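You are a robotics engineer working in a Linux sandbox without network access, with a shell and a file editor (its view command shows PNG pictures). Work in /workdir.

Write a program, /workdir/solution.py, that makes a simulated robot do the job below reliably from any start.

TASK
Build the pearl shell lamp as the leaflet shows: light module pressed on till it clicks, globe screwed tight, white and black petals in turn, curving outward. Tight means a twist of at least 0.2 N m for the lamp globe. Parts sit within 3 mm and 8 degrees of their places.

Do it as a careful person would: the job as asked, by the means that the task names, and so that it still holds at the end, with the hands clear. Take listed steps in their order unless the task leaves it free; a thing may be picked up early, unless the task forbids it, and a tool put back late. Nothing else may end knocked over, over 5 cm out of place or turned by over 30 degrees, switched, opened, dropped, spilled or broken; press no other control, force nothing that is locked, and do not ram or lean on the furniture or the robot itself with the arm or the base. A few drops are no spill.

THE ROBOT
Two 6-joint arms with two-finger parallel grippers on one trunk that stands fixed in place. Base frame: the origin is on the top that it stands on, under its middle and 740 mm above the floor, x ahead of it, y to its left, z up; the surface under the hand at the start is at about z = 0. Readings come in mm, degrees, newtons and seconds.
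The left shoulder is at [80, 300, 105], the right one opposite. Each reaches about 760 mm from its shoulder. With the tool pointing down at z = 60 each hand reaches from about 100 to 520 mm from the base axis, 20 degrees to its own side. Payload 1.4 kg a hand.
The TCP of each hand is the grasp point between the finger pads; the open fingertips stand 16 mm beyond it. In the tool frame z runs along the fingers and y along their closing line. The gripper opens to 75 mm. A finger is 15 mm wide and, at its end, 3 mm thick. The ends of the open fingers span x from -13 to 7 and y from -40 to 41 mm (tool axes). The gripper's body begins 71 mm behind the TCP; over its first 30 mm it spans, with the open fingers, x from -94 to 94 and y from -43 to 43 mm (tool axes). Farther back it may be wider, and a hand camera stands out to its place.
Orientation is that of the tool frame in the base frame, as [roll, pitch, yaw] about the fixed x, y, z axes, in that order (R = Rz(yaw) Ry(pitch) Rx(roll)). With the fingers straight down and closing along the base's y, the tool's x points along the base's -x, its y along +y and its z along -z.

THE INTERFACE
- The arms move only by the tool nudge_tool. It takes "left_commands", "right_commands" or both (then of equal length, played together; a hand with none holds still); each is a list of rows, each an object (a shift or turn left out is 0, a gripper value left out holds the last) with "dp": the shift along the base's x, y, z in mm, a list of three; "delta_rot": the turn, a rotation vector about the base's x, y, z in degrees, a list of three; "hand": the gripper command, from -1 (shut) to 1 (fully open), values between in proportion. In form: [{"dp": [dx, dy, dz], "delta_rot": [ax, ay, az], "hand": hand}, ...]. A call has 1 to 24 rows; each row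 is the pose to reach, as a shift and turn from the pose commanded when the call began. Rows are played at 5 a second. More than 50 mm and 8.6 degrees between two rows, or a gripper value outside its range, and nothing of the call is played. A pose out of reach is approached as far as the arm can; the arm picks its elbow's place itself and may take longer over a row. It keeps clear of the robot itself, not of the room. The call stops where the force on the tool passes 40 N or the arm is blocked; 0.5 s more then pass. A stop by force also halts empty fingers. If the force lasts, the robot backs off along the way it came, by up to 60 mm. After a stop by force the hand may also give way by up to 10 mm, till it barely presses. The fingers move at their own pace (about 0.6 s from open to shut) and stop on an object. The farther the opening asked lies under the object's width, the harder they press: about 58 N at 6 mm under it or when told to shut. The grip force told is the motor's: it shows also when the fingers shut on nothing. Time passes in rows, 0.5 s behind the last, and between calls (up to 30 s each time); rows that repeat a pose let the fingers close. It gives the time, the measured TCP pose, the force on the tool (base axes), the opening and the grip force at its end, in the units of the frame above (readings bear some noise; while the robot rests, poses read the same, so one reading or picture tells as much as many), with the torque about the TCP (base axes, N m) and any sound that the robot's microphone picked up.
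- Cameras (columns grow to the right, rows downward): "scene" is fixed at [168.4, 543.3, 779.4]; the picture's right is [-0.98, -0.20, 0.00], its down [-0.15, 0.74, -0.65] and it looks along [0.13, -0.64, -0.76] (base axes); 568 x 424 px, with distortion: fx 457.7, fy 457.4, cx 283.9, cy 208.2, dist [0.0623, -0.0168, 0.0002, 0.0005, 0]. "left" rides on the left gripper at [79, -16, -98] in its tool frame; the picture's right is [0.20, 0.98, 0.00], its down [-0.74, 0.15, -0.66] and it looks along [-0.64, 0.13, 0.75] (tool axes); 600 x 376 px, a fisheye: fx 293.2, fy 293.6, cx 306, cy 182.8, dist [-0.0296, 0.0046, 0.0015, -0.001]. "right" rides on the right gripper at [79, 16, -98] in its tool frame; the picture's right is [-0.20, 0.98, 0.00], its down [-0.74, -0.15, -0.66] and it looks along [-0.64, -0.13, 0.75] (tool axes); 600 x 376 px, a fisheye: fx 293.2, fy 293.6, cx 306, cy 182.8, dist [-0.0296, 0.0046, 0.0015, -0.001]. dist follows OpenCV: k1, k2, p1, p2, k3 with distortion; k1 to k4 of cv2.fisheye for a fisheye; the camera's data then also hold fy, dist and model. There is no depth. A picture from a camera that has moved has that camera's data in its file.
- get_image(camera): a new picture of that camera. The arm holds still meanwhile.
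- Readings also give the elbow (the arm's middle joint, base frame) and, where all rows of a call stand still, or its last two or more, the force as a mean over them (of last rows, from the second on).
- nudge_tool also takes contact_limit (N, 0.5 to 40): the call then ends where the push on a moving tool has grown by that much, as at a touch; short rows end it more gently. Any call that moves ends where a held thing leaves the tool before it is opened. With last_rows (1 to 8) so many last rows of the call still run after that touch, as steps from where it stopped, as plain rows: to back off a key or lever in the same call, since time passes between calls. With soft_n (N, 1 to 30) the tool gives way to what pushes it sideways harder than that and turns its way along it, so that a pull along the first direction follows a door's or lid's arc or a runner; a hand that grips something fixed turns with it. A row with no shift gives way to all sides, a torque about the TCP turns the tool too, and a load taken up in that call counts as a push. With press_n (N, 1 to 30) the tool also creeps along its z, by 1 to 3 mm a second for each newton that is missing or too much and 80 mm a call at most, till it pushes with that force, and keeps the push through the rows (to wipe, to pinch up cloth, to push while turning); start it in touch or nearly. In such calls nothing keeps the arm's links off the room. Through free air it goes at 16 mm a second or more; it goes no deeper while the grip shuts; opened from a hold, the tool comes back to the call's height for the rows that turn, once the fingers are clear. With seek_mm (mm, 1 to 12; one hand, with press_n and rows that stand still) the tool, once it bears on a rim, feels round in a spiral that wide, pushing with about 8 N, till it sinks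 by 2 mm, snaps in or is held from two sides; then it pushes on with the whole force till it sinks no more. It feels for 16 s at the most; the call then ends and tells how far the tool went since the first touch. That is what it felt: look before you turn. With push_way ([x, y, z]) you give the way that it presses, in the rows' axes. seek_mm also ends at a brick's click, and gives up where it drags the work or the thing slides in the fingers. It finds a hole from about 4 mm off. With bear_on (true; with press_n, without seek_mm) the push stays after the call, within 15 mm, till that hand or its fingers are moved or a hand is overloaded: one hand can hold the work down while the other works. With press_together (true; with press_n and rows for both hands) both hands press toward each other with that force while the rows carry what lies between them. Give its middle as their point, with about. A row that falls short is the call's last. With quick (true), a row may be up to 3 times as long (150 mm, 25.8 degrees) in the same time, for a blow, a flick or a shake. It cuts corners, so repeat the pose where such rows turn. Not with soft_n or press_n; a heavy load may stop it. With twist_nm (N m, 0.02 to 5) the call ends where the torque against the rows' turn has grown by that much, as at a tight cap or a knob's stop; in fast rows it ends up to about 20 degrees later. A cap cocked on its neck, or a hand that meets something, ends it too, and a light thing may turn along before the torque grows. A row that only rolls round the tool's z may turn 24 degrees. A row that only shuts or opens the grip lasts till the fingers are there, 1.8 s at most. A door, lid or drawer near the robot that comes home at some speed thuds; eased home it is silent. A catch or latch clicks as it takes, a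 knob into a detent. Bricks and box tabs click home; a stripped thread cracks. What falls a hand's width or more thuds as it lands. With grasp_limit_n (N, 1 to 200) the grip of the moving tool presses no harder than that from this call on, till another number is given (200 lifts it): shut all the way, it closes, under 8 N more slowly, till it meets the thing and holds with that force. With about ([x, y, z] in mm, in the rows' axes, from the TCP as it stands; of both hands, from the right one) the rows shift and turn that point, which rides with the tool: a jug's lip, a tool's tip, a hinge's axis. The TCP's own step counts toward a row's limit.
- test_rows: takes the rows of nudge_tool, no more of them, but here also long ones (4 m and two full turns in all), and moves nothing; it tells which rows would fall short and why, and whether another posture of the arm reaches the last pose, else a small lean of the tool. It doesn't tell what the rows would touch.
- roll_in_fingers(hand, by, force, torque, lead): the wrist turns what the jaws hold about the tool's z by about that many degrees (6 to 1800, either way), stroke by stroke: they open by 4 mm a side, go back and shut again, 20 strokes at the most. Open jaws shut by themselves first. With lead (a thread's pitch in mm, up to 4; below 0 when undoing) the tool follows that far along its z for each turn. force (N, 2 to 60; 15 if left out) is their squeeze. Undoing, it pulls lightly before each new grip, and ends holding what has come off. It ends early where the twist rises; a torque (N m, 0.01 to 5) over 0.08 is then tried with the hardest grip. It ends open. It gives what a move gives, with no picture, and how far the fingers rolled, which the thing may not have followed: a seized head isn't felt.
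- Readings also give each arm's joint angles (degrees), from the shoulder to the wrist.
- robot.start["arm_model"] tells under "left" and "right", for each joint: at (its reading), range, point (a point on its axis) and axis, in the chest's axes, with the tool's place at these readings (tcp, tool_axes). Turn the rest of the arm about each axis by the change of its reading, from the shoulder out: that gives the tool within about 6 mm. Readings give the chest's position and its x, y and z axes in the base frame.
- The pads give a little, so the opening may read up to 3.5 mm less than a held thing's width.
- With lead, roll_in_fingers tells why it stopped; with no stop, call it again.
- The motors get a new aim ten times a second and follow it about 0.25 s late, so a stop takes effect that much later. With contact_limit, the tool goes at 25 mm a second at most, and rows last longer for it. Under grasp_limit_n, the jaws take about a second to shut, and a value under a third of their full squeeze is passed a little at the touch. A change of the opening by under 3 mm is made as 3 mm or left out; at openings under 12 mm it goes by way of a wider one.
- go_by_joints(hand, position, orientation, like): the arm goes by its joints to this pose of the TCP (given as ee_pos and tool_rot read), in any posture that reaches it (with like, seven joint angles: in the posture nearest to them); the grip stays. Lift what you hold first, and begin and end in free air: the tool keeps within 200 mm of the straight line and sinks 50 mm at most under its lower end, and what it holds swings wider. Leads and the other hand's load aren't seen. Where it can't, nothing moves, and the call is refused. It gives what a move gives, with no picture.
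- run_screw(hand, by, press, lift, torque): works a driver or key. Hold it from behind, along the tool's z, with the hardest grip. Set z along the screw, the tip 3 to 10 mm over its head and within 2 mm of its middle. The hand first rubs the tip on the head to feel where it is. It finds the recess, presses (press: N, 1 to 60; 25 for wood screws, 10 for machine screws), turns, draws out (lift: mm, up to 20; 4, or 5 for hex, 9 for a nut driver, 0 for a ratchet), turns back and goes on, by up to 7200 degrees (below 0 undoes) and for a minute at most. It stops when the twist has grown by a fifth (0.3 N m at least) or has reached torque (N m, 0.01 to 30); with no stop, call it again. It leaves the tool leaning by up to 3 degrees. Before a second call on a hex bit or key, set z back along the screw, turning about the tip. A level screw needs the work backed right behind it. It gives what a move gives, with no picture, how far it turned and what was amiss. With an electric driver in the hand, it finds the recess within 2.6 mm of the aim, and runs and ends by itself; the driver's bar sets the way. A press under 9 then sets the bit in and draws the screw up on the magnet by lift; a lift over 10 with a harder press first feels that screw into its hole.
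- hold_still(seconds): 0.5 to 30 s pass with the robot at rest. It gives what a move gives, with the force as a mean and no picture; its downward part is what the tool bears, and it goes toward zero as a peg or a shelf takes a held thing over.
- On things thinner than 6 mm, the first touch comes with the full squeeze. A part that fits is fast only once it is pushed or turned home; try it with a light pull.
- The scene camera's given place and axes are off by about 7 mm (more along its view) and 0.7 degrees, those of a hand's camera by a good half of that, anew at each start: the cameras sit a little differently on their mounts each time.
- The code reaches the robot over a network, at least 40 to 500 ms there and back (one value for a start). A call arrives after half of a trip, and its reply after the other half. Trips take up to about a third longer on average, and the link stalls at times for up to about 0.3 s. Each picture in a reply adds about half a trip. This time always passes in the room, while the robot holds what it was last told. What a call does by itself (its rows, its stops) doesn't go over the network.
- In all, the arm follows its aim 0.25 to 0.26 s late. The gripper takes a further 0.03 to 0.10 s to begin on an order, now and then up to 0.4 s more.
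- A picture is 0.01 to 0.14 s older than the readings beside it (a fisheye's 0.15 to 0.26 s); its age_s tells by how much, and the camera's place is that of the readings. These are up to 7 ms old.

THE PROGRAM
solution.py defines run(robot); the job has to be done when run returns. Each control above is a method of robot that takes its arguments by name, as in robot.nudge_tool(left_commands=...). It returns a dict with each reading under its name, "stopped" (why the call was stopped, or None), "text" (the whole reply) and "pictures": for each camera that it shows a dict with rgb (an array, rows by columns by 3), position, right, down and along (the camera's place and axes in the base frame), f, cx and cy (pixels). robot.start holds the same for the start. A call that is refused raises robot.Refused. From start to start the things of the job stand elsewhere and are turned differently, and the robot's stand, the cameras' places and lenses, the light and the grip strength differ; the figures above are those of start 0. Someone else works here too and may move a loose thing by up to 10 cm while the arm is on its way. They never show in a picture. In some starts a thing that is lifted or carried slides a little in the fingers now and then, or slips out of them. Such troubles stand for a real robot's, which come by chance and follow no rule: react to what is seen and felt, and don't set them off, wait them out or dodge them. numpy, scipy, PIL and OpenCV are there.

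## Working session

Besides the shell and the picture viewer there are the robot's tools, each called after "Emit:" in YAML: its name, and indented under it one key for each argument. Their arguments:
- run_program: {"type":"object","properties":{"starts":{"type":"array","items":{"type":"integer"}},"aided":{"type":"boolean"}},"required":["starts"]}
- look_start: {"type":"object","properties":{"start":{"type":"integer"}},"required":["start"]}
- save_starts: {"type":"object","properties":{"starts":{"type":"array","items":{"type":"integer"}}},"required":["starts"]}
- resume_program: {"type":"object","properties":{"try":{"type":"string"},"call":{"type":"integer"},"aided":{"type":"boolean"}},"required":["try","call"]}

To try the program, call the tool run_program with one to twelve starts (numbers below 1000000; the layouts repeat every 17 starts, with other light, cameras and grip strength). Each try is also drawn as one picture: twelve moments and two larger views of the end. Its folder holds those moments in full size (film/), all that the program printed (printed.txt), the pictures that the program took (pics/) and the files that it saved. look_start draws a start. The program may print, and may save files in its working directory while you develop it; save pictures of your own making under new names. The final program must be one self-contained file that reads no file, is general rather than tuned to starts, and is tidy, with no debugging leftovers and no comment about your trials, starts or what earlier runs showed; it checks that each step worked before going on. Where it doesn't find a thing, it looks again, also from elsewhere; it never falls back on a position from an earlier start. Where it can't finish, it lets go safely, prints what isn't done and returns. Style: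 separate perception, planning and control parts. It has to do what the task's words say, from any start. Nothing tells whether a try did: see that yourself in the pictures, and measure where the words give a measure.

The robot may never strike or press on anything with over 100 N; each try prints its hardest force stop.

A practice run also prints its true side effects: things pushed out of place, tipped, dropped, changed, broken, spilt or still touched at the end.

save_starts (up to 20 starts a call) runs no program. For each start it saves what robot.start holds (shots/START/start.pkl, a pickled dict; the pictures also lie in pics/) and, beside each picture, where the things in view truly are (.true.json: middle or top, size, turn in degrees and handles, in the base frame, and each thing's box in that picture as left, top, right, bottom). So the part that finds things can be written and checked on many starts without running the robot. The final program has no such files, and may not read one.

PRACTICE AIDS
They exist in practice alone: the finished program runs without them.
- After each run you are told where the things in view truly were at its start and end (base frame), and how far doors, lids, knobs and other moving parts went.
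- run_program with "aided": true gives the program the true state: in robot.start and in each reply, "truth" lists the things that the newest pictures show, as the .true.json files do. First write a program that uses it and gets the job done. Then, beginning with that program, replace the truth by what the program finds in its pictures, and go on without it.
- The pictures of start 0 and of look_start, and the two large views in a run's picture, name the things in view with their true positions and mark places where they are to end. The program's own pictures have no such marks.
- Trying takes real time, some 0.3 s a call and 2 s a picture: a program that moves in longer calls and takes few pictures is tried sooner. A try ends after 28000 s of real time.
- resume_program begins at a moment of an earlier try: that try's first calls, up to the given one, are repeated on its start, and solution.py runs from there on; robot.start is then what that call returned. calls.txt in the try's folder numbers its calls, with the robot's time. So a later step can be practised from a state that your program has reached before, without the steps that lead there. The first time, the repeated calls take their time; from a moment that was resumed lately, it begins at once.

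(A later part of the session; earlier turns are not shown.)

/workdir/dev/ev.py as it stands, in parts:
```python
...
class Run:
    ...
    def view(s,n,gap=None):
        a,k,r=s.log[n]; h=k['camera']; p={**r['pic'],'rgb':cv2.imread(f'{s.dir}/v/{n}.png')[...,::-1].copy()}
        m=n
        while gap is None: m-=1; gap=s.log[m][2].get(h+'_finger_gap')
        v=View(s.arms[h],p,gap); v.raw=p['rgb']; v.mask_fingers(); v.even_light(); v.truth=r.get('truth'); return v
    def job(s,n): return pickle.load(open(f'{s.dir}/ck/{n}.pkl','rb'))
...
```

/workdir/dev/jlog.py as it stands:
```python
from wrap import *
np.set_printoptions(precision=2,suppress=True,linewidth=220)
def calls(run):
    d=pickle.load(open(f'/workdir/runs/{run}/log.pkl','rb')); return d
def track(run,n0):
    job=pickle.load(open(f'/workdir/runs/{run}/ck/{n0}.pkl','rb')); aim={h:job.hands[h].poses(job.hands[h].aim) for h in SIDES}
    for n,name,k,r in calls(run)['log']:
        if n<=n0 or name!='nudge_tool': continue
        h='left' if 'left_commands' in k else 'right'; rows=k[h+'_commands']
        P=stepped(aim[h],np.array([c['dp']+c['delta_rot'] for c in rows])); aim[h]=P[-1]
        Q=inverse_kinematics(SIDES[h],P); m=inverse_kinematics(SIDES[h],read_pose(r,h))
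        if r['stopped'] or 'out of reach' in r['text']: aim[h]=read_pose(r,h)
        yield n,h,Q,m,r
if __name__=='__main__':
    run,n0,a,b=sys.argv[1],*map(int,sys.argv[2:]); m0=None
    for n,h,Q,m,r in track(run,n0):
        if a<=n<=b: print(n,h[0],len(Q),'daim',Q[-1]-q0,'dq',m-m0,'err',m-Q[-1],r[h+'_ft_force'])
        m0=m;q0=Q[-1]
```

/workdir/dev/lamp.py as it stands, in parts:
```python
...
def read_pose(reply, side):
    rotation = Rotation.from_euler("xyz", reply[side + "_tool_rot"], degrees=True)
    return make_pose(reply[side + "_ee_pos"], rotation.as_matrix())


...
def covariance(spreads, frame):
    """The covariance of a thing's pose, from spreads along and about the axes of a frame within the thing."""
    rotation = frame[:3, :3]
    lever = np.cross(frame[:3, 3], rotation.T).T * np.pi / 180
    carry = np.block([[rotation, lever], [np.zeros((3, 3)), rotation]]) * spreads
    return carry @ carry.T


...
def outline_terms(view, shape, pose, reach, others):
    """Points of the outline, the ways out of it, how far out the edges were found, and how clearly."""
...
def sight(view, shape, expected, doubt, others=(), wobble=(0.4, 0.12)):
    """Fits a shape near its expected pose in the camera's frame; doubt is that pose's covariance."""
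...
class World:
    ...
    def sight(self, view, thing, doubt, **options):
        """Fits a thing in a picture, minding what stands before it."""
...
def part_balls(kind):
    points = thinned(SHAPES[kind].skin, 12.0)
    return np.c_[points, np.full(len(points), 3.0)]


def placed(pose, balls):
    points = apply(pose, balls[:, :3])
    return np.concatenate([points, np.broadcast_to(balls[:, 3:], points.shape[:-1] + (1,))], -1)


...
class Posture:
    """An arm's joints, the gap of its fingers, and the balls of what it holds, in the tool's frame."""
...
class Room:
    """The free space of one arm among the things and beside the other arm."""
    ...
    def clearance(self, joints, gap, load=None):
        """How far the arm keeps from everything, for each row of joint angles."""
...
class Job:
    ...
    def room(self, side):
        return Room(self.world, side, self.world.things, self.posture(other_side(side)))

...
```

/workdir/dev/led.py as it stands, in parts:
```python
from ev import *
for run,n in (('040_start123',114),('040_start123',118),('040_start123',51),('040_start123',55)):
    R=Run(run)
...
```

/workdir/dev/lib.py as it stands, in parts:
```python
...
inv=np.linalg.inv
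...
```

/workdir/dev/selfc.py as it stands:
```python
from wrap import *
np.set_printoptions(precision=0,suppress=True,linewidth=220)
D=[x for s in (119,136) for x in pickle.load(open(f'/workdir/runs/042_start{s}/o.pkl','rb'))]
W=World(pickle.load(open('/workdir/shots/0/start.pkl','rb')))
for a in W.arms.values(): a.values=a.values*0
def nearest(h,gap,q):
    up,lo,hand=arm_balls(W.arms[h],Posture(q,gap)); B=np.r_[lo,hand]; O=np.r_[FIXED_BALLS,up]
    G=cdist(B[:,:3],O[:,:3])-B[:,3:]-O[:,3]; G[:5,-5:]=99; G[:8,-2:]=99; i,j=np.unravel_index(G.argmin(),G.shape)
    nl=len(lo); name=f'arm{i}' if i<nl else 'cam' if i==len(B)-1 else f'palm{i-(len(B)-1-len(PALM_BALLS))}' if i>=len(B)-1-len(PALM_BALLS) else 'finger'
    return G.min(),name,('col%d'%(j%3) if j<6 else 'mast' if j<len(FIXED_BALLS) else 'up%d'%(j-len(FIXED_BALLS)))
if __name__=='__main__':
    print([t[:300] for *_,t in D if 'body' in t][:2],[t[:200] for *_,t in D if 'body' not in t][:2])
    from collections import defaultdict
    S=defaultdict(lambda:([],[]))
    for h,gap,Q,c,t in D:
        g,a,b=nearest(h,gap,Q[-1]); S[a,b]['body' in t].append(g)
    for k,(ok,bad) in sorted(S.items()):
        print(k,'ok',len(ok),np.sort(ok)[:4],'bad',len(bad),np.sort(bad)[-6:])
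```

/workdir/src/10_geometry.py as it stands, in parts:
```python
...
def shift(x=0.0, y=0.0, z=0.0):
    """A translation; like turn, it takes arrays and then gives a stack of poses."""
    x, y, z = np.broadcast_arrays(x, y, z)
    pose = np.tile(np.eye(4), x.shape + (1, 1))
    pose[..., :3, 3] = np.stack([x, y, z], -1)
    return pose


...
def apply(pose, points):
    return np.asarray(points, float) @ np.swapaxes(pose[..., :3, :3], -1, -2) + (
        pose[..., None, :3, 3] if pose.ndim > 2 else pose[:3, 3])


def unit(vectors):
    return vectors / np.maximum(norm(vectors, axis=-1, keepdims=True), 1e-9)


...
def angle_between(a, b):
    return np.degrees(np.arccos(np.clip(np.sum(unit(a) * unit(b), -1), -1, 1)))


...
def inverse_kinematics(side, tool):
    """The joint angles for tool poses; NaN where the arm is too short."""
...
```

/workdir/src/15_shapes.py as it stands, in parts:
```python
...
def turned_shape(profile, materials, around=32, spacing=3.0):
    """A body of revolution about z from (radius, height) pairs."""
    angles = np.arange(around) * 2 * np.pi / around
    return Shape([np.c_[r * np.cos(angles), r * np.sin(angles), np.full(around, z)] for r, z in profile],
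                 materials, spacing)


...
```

View /workdir/view/a.png

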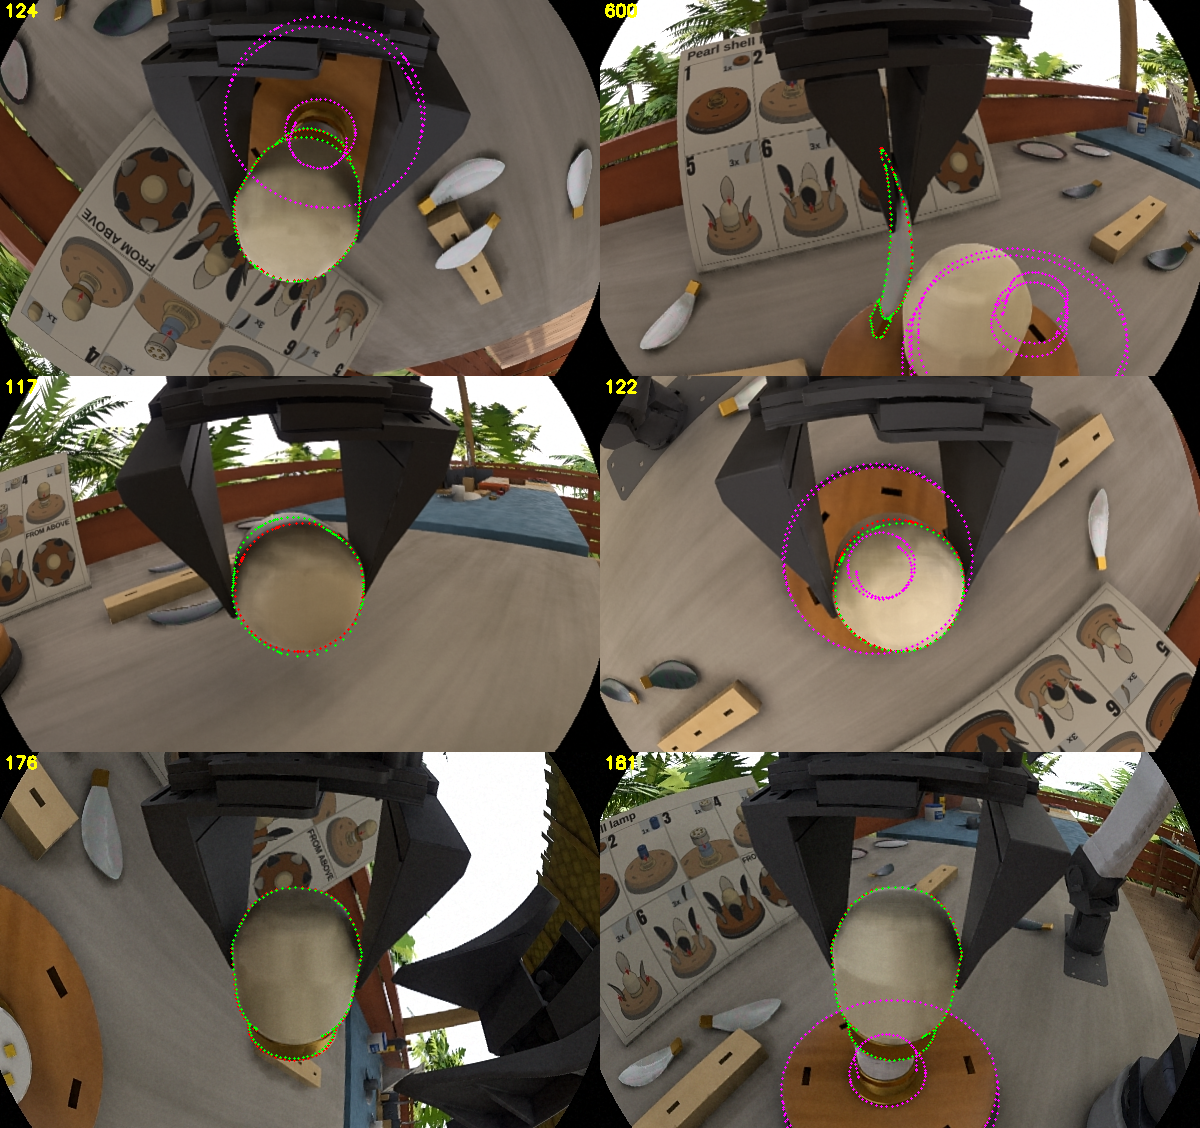

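```bash
cd /workdir/dev; export OMP_NUM_THREADS=1 OPENBLAS_NUM_THREADS=1; cat > globe.py <<'E'
from ev import *
from selfc import nearest
import jlog
R=Run('044_start127'); t=R.log[143][2]['text']; i=t.index('out of reach'); print(t[max(i-100,0):i+330])
for n,h,Q,m,r in jlog.track('044_start127',136):
    if n==143:
        J=R.job(136); W=J.world; lq=inverse_kinematics(1,read_pose(r,'left')); room=Room(W,'right',W.things,Posture(lq,57.,placed(W.loads['left'].pose,part_balls('globe'))))
        print(m); print(Q.round()[[0,-3,-2,-1]]); print(room.clearance(Q,75.)); print([nearest('right',75,q) for q in Q[-4:]])
V=[]
for run in ('044_start119','044_start123','044_start127','044_start129','040_start123','040_start119','040_start129'):
    R=Run(run); k=0
    for e in R.ev:
        if e['k']=='load' and e['after'].kind=='globe' and k<5:
            k+=1; v=R.view(e['n']); T=inv(e['camera'])@e['before'].pose; ang=angle_between(inv(T)[:3,3]-[0,0,40],UP)
            if k==1 or ang>30: V.append([v,T,e['others'],ang])
print([round(x[3]) for x in V])
Z=np.array([0,13.9,14,20,26,33,40,47,54,60,66,71,75,77.3,78]); r=np.interp(Z,[0,14,20,26,54,62,70,75,78],[24.5,24.5,27.8,29.2,29.2,26,21.7,16,1])
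for it in range(5):
    S=turned_shape(list(zip(r,Z)),[BRASS]*3+[CREAM]*13); A=[];b=[];w=[];ms=[]
    for x in V:
        v,T,o,ang=x; s=sight(v,S,T,covariance([1,.5,1,.4,.6,.4] if not o else [3,3,3,2,2,2],inv(T)@v.arm.mount if 0 else shift(z=40)),o); ms.append(s.match)
        t=outline_terms(v,S,s.pose,4,o)
        if t is None: continue
        p,out,miss,cl,sh,_=t; d=norm(apply(s.pose,p),axis=1)/293; rad=np.sum(unit(p*[1,1,0])*out,1)
        B=np.array([np.interp(p[:,2],Z,e) for e in np.eye(len(Z))]).T*rad[:,None]
        A.append(B); b.append(miss*d); w.append(cl*sh/(1+(miss/2)**2))
    A,b,w=map(np.concatenate,(A,b,w)); dr=np.linalg.solve(A.T*w@A+2*np.eye(len(Z)),A.T*w@b); r=r+dr; print(np.mean(ms).round(3),r.round(1))
print(np.round(ms,2))
E
python globe.py
```

```text
ngles: [103.5, -14.3, 0.0, 126.0, 53.8, 149.8, -42.4]
right_elbow: [71.2, -344.0, 361.0]
right hand out of reach, approached as far as the arm can: row 12 (row 12: the arm would meet the robot's body; short by 4.0 mm and 1.0 degrees)
right joints allow a turn about the tool's z of: [180.0, 0.0]
chest position: [-0.1, 0.1, 105.0]
chest axes: [[1.0, 0.0, 0.0], [0.0, 1.0, 0.0], [0.0, 0.0, 1.0]]
[103.51 -14.37 125.98  53.77 149.81 -42.42]
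[[ 39. -21. 113.  61. 124. -24.]
 [ 93. -15. 123.  55. 147. -40.]
 [ 99. -14. 125.  54. 149. -41.]
 [105. -14. 126.  54. 152. -43.]]
[30. 30. 30. 30. 30. 30. 30. 30. 30. 30. 30. 30.]Traceback (most recent call last):
  File "/workdir/dev/globe.py", line 8, in <module>
    print(m); print(Q.round()[[0,-3,-2,-1]]); print(room.clearance(Q,75.)); print([nearest('right',75,q) for q in Q[-4:]])
                                                                                   ~~~~~~~^^^^^^^^^^^^^^
  File "/workdir/dev/selfc.py", line 7, in nearest
    up,lo,hand=arm_balls(W.arms[h],Posture(q,gap)); B=np.r_[lo,hand]; O=np.r_[FIXED_BALLS,up]
                                                                              ^^^^^^^^^^^
NameError: name 'FIXED_BALLS' is not defined
```

```bash
cd /workdir; wc -l src/*.py; ls runs | tail -5
```

```text
   139 src/10_geometry.py
   135 src/15_shapes.py
   364 src/20_vision.py
   341 src/25_world.py
   165 src/30_room.py
   371 src/35_routes.py
   164 src/40_control.py
   350 src/50_job.py
  2029 total
043_start105
044_start119
044_start123
044_start127
044_start129
```

```bash
cd /workdir; cat src/00*.py src/10_*.py src/15_*.py
```

```text
"""Builds the pearl shell lamp: battery, light module, globe, white petals, black petals.

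Lengths are in mm and angles in degrees. A pose is a 4 x 4 matrix in the base frame.
The file has five parts: geometry, perception, planning, control and the job itself.
"""
import heapq
import itertools
import re
from collections import Counter
from dataclasses import dataclass, field
from functools import cached_property, lru_cache

import cv2
import numpy as np
from numpy.linalg import inv, norm
from scipy.linalg import block_diag
from scipy.optimize import least_squares, linear_sum_assignment
from scipy.spatial import cKDTree
from scipy.spatial.distance import cdist
from scipy.spatial.transform import Rotation

# ======================================================================================
# GEOMETRY: poses, the arms' kinematics and the shapes of the things
# ======================================================================================

UP = np.array([0.0, 0.0, 1.0])
SIDES = {"left": 1.0, "right": -1.0}


def shift(x=0.0, y=0.0, z=0.0):
    """A translation; like turn, it takes arrays and then gives a stack of poses."""
    x, y, z = np.broadcast_arrays(x, y, z)
    pose = np.tile(np.eye(4), x.shape + (1, 1))
    pose[..., :3, 3] = np.stack([x, y, z], -1)
    return pose


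def turn(axis, degrees):
    angle = np.radians(degrees)
    i, j = {"x": (1, 2), "y": (2, 0), "z": (0, 1)}[axis]
    pose = np.tile(np.eye(4), np.shape(angle) + (1, 1))
    pose[..., i, i] = pose[..., j, j] = np.cos(angle)
    pose[..., j, i] = np.sin(angle)
    pose[..., i, j] = -np.sin(angle)
    return pose


def make_pose(position, rotation):
    pose = shift(*np.moveaxis(np.asarray(position, float), -1, 0))
    pose[..., :3, :3] = rotation
    return pose


def screw(step):
    """The motion of a six-vector (a shift and a rotation vector), or a stack of them."""
    step = np.asarray(step, float)
    half = Rotation.from_rotvec(step[..., 3:] / 2, degrees=True).as_matrix()
    return make_pose((half @ step[..., :3, None])[..., 0], half @ half)


def unscrew(pose):
    rotation = Rotation.from_matrix(pose[..., :3, :3]).as_rotvec(degrees=True)
    back = Rotation.from_rotvec(-rotation / 2, degrees=True).as_matrix()
    return np.concatenate([(back @ pose[..., :3, 3:])[..., 0], rotation], -1)


def difference(goal, start):
    """The shift and the turn, both along the base's axes, that take start to goal."""
    rotation = goal[..., :3, :3] @ np.swapaxes(start[..., :3, :3], -1, -2)
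    return np.concatenate([goal[..., :3, 3] - start[..., :3, 3],
                           Rotation.from_matrix(rotation).as_rotvec(degrees=True)], -1)


def stepped(pose, step):
    """The reverse of difference."""
    return make_pose(pose[:3, 3] + step[..., :3], screw(step)[..., :3, :3] @ pose[:3, :3])


def apply(pose, points):
    return np.asarray(points, float) @ np.swapaxes(pose[..., :3, :3], -1, -2) + (
        pose[..., None, :3, 3] if pose.ndim > 2 else pose[:3, 3])


def unit(vectors):
    return vectors / np.maximum(norm(vectors, axis=-1, keepdims=True), 1e-9)


def heading(vector):
    return np.degrees(np.arctan2(vector[..., 1], vector[..., 0]))


def angle_between(a, b):
    return np.degrees(np.arccos(np.clip(np.sum(unit(a) * unit(b), -1), -1, 1)))


def wrapped(degrees, period=360.0):
    return (degrees + period / 2) % period - period / 2


JOINT_MIN = np.array([-148.0, -88, 2, -88, 2, -118])
JOINT_MAX = np.array([173.0, 118, 175, 88, 178, 118])
WRIST_TO_TOOL = shift(166.3, 0, -44) @ turn("y", 90)


def link_poses(side, joints):
    """The frames of the shoulder, the elbow, the forearm's end, the wrist and the tool."""
    q = np.moveaxis(np.asarray(joints, float), -1, 0)
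    shoulder = shift(60, 300 * side, 105) @ turn("z", -side * q[0]) @ shift(20) @ turn("y", q[1])
    elbow = shoulder @ shift(z=264) @ turn("y", q[2] - 90)
    forearm = elbow @ shift(245, 0, 60) @ turn("y", q[3])
    wrist = forearm @ shift(74) @ turn("z", side * (q[4] - 90))
    return shoulder, elbow, forearm, wrist, wrist @ turn("x", -side * q[5]) @ WRIST_TO_TOOL


def inverse_kinematics(side, tool):
    """The joint angles for tool poses; NaN where the arm is too short."""
    wrist = tool @ inv(WRIST_TO_TOOL)
    centre = wrist[..., :3, 3] - [60, 300 * side, 105]
    azimuth = heading(centre)
    local = turn("z", -azimuth) @ wrist
    swing = np.degrees(np.arcsin(np.clip(local[..., 1, 0], -1, 1)))
    pitch = (np.degrees(np.arctan2(-local[..., 2, 0], local[..., 0, 0])) + 90) % 360 - 90
    rest = turn("z", -swing) @ turn("y", -pitch) @ local
    roll = np.degrees(np.arctan2(rest[..., 2, 1], rest[..., 1, 1]))
    out = np.hypot(centre[..., 0], centre[..., 1]) - 20 - 74 * np.cos(np.radians(pitch))
    up = centre[..., 2] + 74 * np.sin(np.radians(pitch))
    upper, lower = 264.0, np.hypot(245, 60)
    cosine = (out ** 2 + up ** 2 - upper ** 2 - lower ** 2) / (2 * upper * lower)
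    bend = np.arccos(np.where(abs(cosine) <= 1, cosine, np.nan))
    lean = np.degrees(np.arctan2(out, up) - np.arctan2(lower * np.sin(bend), upper + lower * cosine))
    elbow = np.degrees(bend + np.arctan2(60, 245))
    return np.stack([-side * azimuth, lean, elbow, pitch - lean - elbow + 90, 90 + side * swing, -side * roll], -1)


def joint_margin(joints):
    """How far the joint that is nearest to its limit is from it."""
    return np.nan_to_num(np.minimum(joints - JOINT_MIN, JOINT_MAX - joints).min(-1), nan=-99.0)


def thinned(points, cell):
    return points[np.unique(np.round(points / cell), axis=0, return_index=True)[1]]


class Shape:
    """A closed surface lofted through rings of points, with a material for each band."""

    def __init__(self, rings, materials, spacing=3.0):
        rings = np.asarray(rings, float)
        caps = [np.broadcast_to(ring.mean(0), ring.shape)[None] for ring in (rings[0], rings[-1])]
        grid = np.concatenate([caps[0], rings, caps[1]])
        a, b = grid[:-1], np.roll(grid[:-1], -1, 1)
        d, c = grid[1:], np.roll(grid[1:], -1, 1)
        bands, around = a.shape[:2]
        self.points = rings.reshape(-1, 3)
        self.middle = (self.points.min(0) + self.points.max(0)) / 2
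        self.radius = norm(self.points - self.middle, axis=1).max()
        self.quads = np.stack([a, b, c, d], 2).reshape(-1, 4, 3)
        self.centres = self.quads.mean(1)
        self.normals = unit(np.cross(c - a, d - b)).reshape(-1, 3)
        self.materials = np.repeat(materials, around)
        face = np.arange(bands * around).reshape(bands, around)
        edges = [(a[1:-1], d[1:-1], face[1:-1], np.roll(face, 1, 1)[1:-1]), (a[1:], b[1:], face[1:], face[:-1])]
        start, end, one, other = (np.concatenate([e[k].reshape((-1,) + e[k].shape[2:]) for e in edges])
                                  for k in range(4))
        counts = np.maximum(np.round(norm(end - start, axis=1) / spacing), 1).astype(int)
        edge = np.repeat(np.arange(len(counts)), counts)
        along = np.concatenate([(np.arange(n) + 0.5) / n for n in counts])[:, None]
        self.edge_points = start[edge] + along * (end - start)[edge]
        self.edge_steps = (end - start)[edge] / counts[edge, None]
        self.edge_faces = np.stack([one[edge], other[edge]], 1)

    @cached_property
    def skin(self):
        """Points all over the surface, about 3 mm apart."""
        points = []
        for a, b, c, d in self.quads:
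            u, v = (np.linspace(0, 1, int(max(norm(p - q), norm(r - s)) / 2.5) + 2)
                    for p, q, r, s in ((a, b, c, d), (a, d, b, c)))
            u, v = (grid.reshape(-1, 1) for grid in np.meshgrid(u, v))
            points.append((a * (1 - u) + b * u) * (1 - v) + (d * (1 - u) + c * u) * v)
        return thinned(np.concatenate(points), 3.0)

    def facing(self, eye):
        return np.sum(self.normals * (eye - self.centres), 1) > 0

    def hides(self, eye, points):
        """Which points lie behind this shape when seen from the eye (all in its own frame)."""
        front = self.facing(eye)
        corners = self.quads[front] - eye
        rays = points - eye
        within = np.ones((len(points), len(corners)), bool)
        for k in range(4):
            within &= rays @ np.cross(corners[:, k], corners[:, (k + 1) % 4]).T <= 0
        depth = np.sum(self.normals[front] * (self.centres[front] - eye), 1)
        return (within & ((rays - 1.5 * unit(rays)) @ self.normals[front].T < depth)).any(1)

    def outline(self, eye):
        """The visible points on the silhouette and on the borders between materials.

        Gives the points, the steps along the edge, the way out of the material, and the material.
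        """
        faces = self.edge_faces
        front = self.facing(eye)[faces]
        border = front.all(1) & (self.materials[faces[:, 0]] != self.materials[faces[:, 1]])
        chosen = (front[:, 0] != front[:, 1]) | border
        faces, front, border = faces[chosen], front[chosen], border[chosen]
        first = np.where(border, self.materials[faces[:, 0]] < self.materials[faces[:, 1]], front[:, 0])
        inner, outer = np.where(first, faces.T, faces.T[::-1])
        points, steps = self.edge_points[chosen], self.edge_steps[chosen]
        away = np.where(border[:, None], self.centres[outer] - self.centres[inner],
                        self.normals[inner] + self.normals[outer])
        outward = unit(np.cross(steps, points - eye))
        outward *= np.sign(np.sum(outward * away, 1))[:, None]
        seen = ~self.hides(eye, points + 0.3 * outward) & (self.materials[inner] != TABLE)
        return points[seen], steps[seen], outward[seen], self.materials[inner][seen]


BRASS, BLUE, ORANGE, CREAM, WHITE, PEARL, TEAL, WOOD, DARK, TABLE = range(10)


def turned_shape(profile, materials, around=32, spacing=3.0):
    """A body of revolution about z from (radius, height) pairs."""
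    angles = np.arange(around) * 2 * np.pi / around
    return Shape([np.c_[r * np.cos(angles), r * np.sin(angles), np.full(around, z)] for r, z in profile],
                 materials, spacing)


def oblong(x0, x1, y0, y1, z):
    return [(x0, y0, z), (x1, y0, z), (x1, y1, z), (x0, y1, z)]



PETAL_SECTIONS = np.array([  # height above the tab's end, half width, offset toward the hollow side
    [16.2, 8.2, 0.1], [22.3, 11.0, 0.2], [28.3, 13.6, 0.4], [34.4, 15.9, 1.1], [40.4, 17.8, 2.1],
    [46.4, 19.2, 3.4], [52.6, 20.2, 5.0], [59.0, 20.8, 6.9], [65.3, 20.9, 9.3], [71.6, 20.3, 12.2],
    [77.9, 18.5, 15.4], [84.4, 15.7, 19.1], [90.3, 11.5, 23.3], [93.3, 8.7, 25.8], [95.7, 5.8, 27.6],
    [98.1, 1.6, 29.4]])
FINGER_SECTIONS = np.array([  # tool z; x of back and front; y of inner back, inner front, outer front, outer back
    [-65.0, -98.0, 6.5, 3.0, -1.0, 27.0, 14.0], [-40.0, -58.0, 6.2, 3.4, -0.8, 19.3, 10.0],
    [-10.7, -29.0, 5.7, 0.9, 1.1, 7.7, 6.0], [4.7, -17.3, 5.8, 0.6, -0.2, 5.1, 4.0],
    [16.0, -5.4, 5.7, 0.3, 0.3, 3.0, 3.0]])


def petal_shape(material):
    """z runs from the end of the brass tab to the tip, y points to the hollow side."""
    def ring(z, half, y, edge, middle):
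        return [(-half, y - edge, z), (0, y - middle, z), (half, y - edge, z),
                (half, y + edge, z), (0, y + middle, z), (-half, y + edge, z)]

    tab = [ring(z, 7.7, 0, 2.4, 2.4) for z in (0, 15.8)]
    blade = [ring(z, half, y, 0.3, min(1.7, half / 2)) for z, half, y in PETAL_SECTIONS]
    return Shape(tab + blade, [BRASS] * 2 + [material] * (len(blade) + 1))


def finger_shapes(gap):
    rings = np.array([[(back, a, z), (front, b, z), (front, c, z), (back, d, z)]
                      for z, back, front, a, b, c, d in FINGER_SECTIONS]) + [0, gap / 2, 0]
    return [Shape(r, [DARK] * 6) for r in (rings, rings[:, ::-1] * [1, -1, 1])]


BASE_TOP, SOCKET_TOP, SLOT_RING, TAB_DEPTH = 40.0, 62.0, 60.0, 14.0
LIGHT_RING, LIGHT_HEIGHT = 9.9, 24.5
SHAPES = {
    "base": turned_shape([(85.8, 0), (85.8, 18), (79.4, 18), (79.4, 39.4), (27, 40), (27, 43.5), (20.6, 43.5),
                          (20.6, 61)],
                         [DARK] * 3 + [ORANGE] * 2 + [BRASS] * 4, around=48, spacing=6.0),
    "battery": turned_shape([(13.9, z) for z in (0, 32.5, 36.5, 40)], [BLUE, BLUE, WHITE, BLUE, BLUE]),
    "module": turned_shape([(18.5, 0), (18.5, 24)], [TABLE, TABLE, WHITE]),
    "globe": turned_shape([(24.5, 0), (24.5, 14), (27.8, 20), (29.2, 26), (29.2, 54), (26, 62), (21.7, 70), (16, 75),
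                           (1, 78)], [BRASS] * 2 + [CREAM] * 8),
    "white petal": petal_shape(PEARL),
    "black petal": petal_shape(TEAL),
    "rack": Shape([oblong(-110, 110, -20, 20, z) for z in (0, 18)], [WOOD] * 3, spacing=5.0),
}cat: 'src/00*.py': No such file or directory
```

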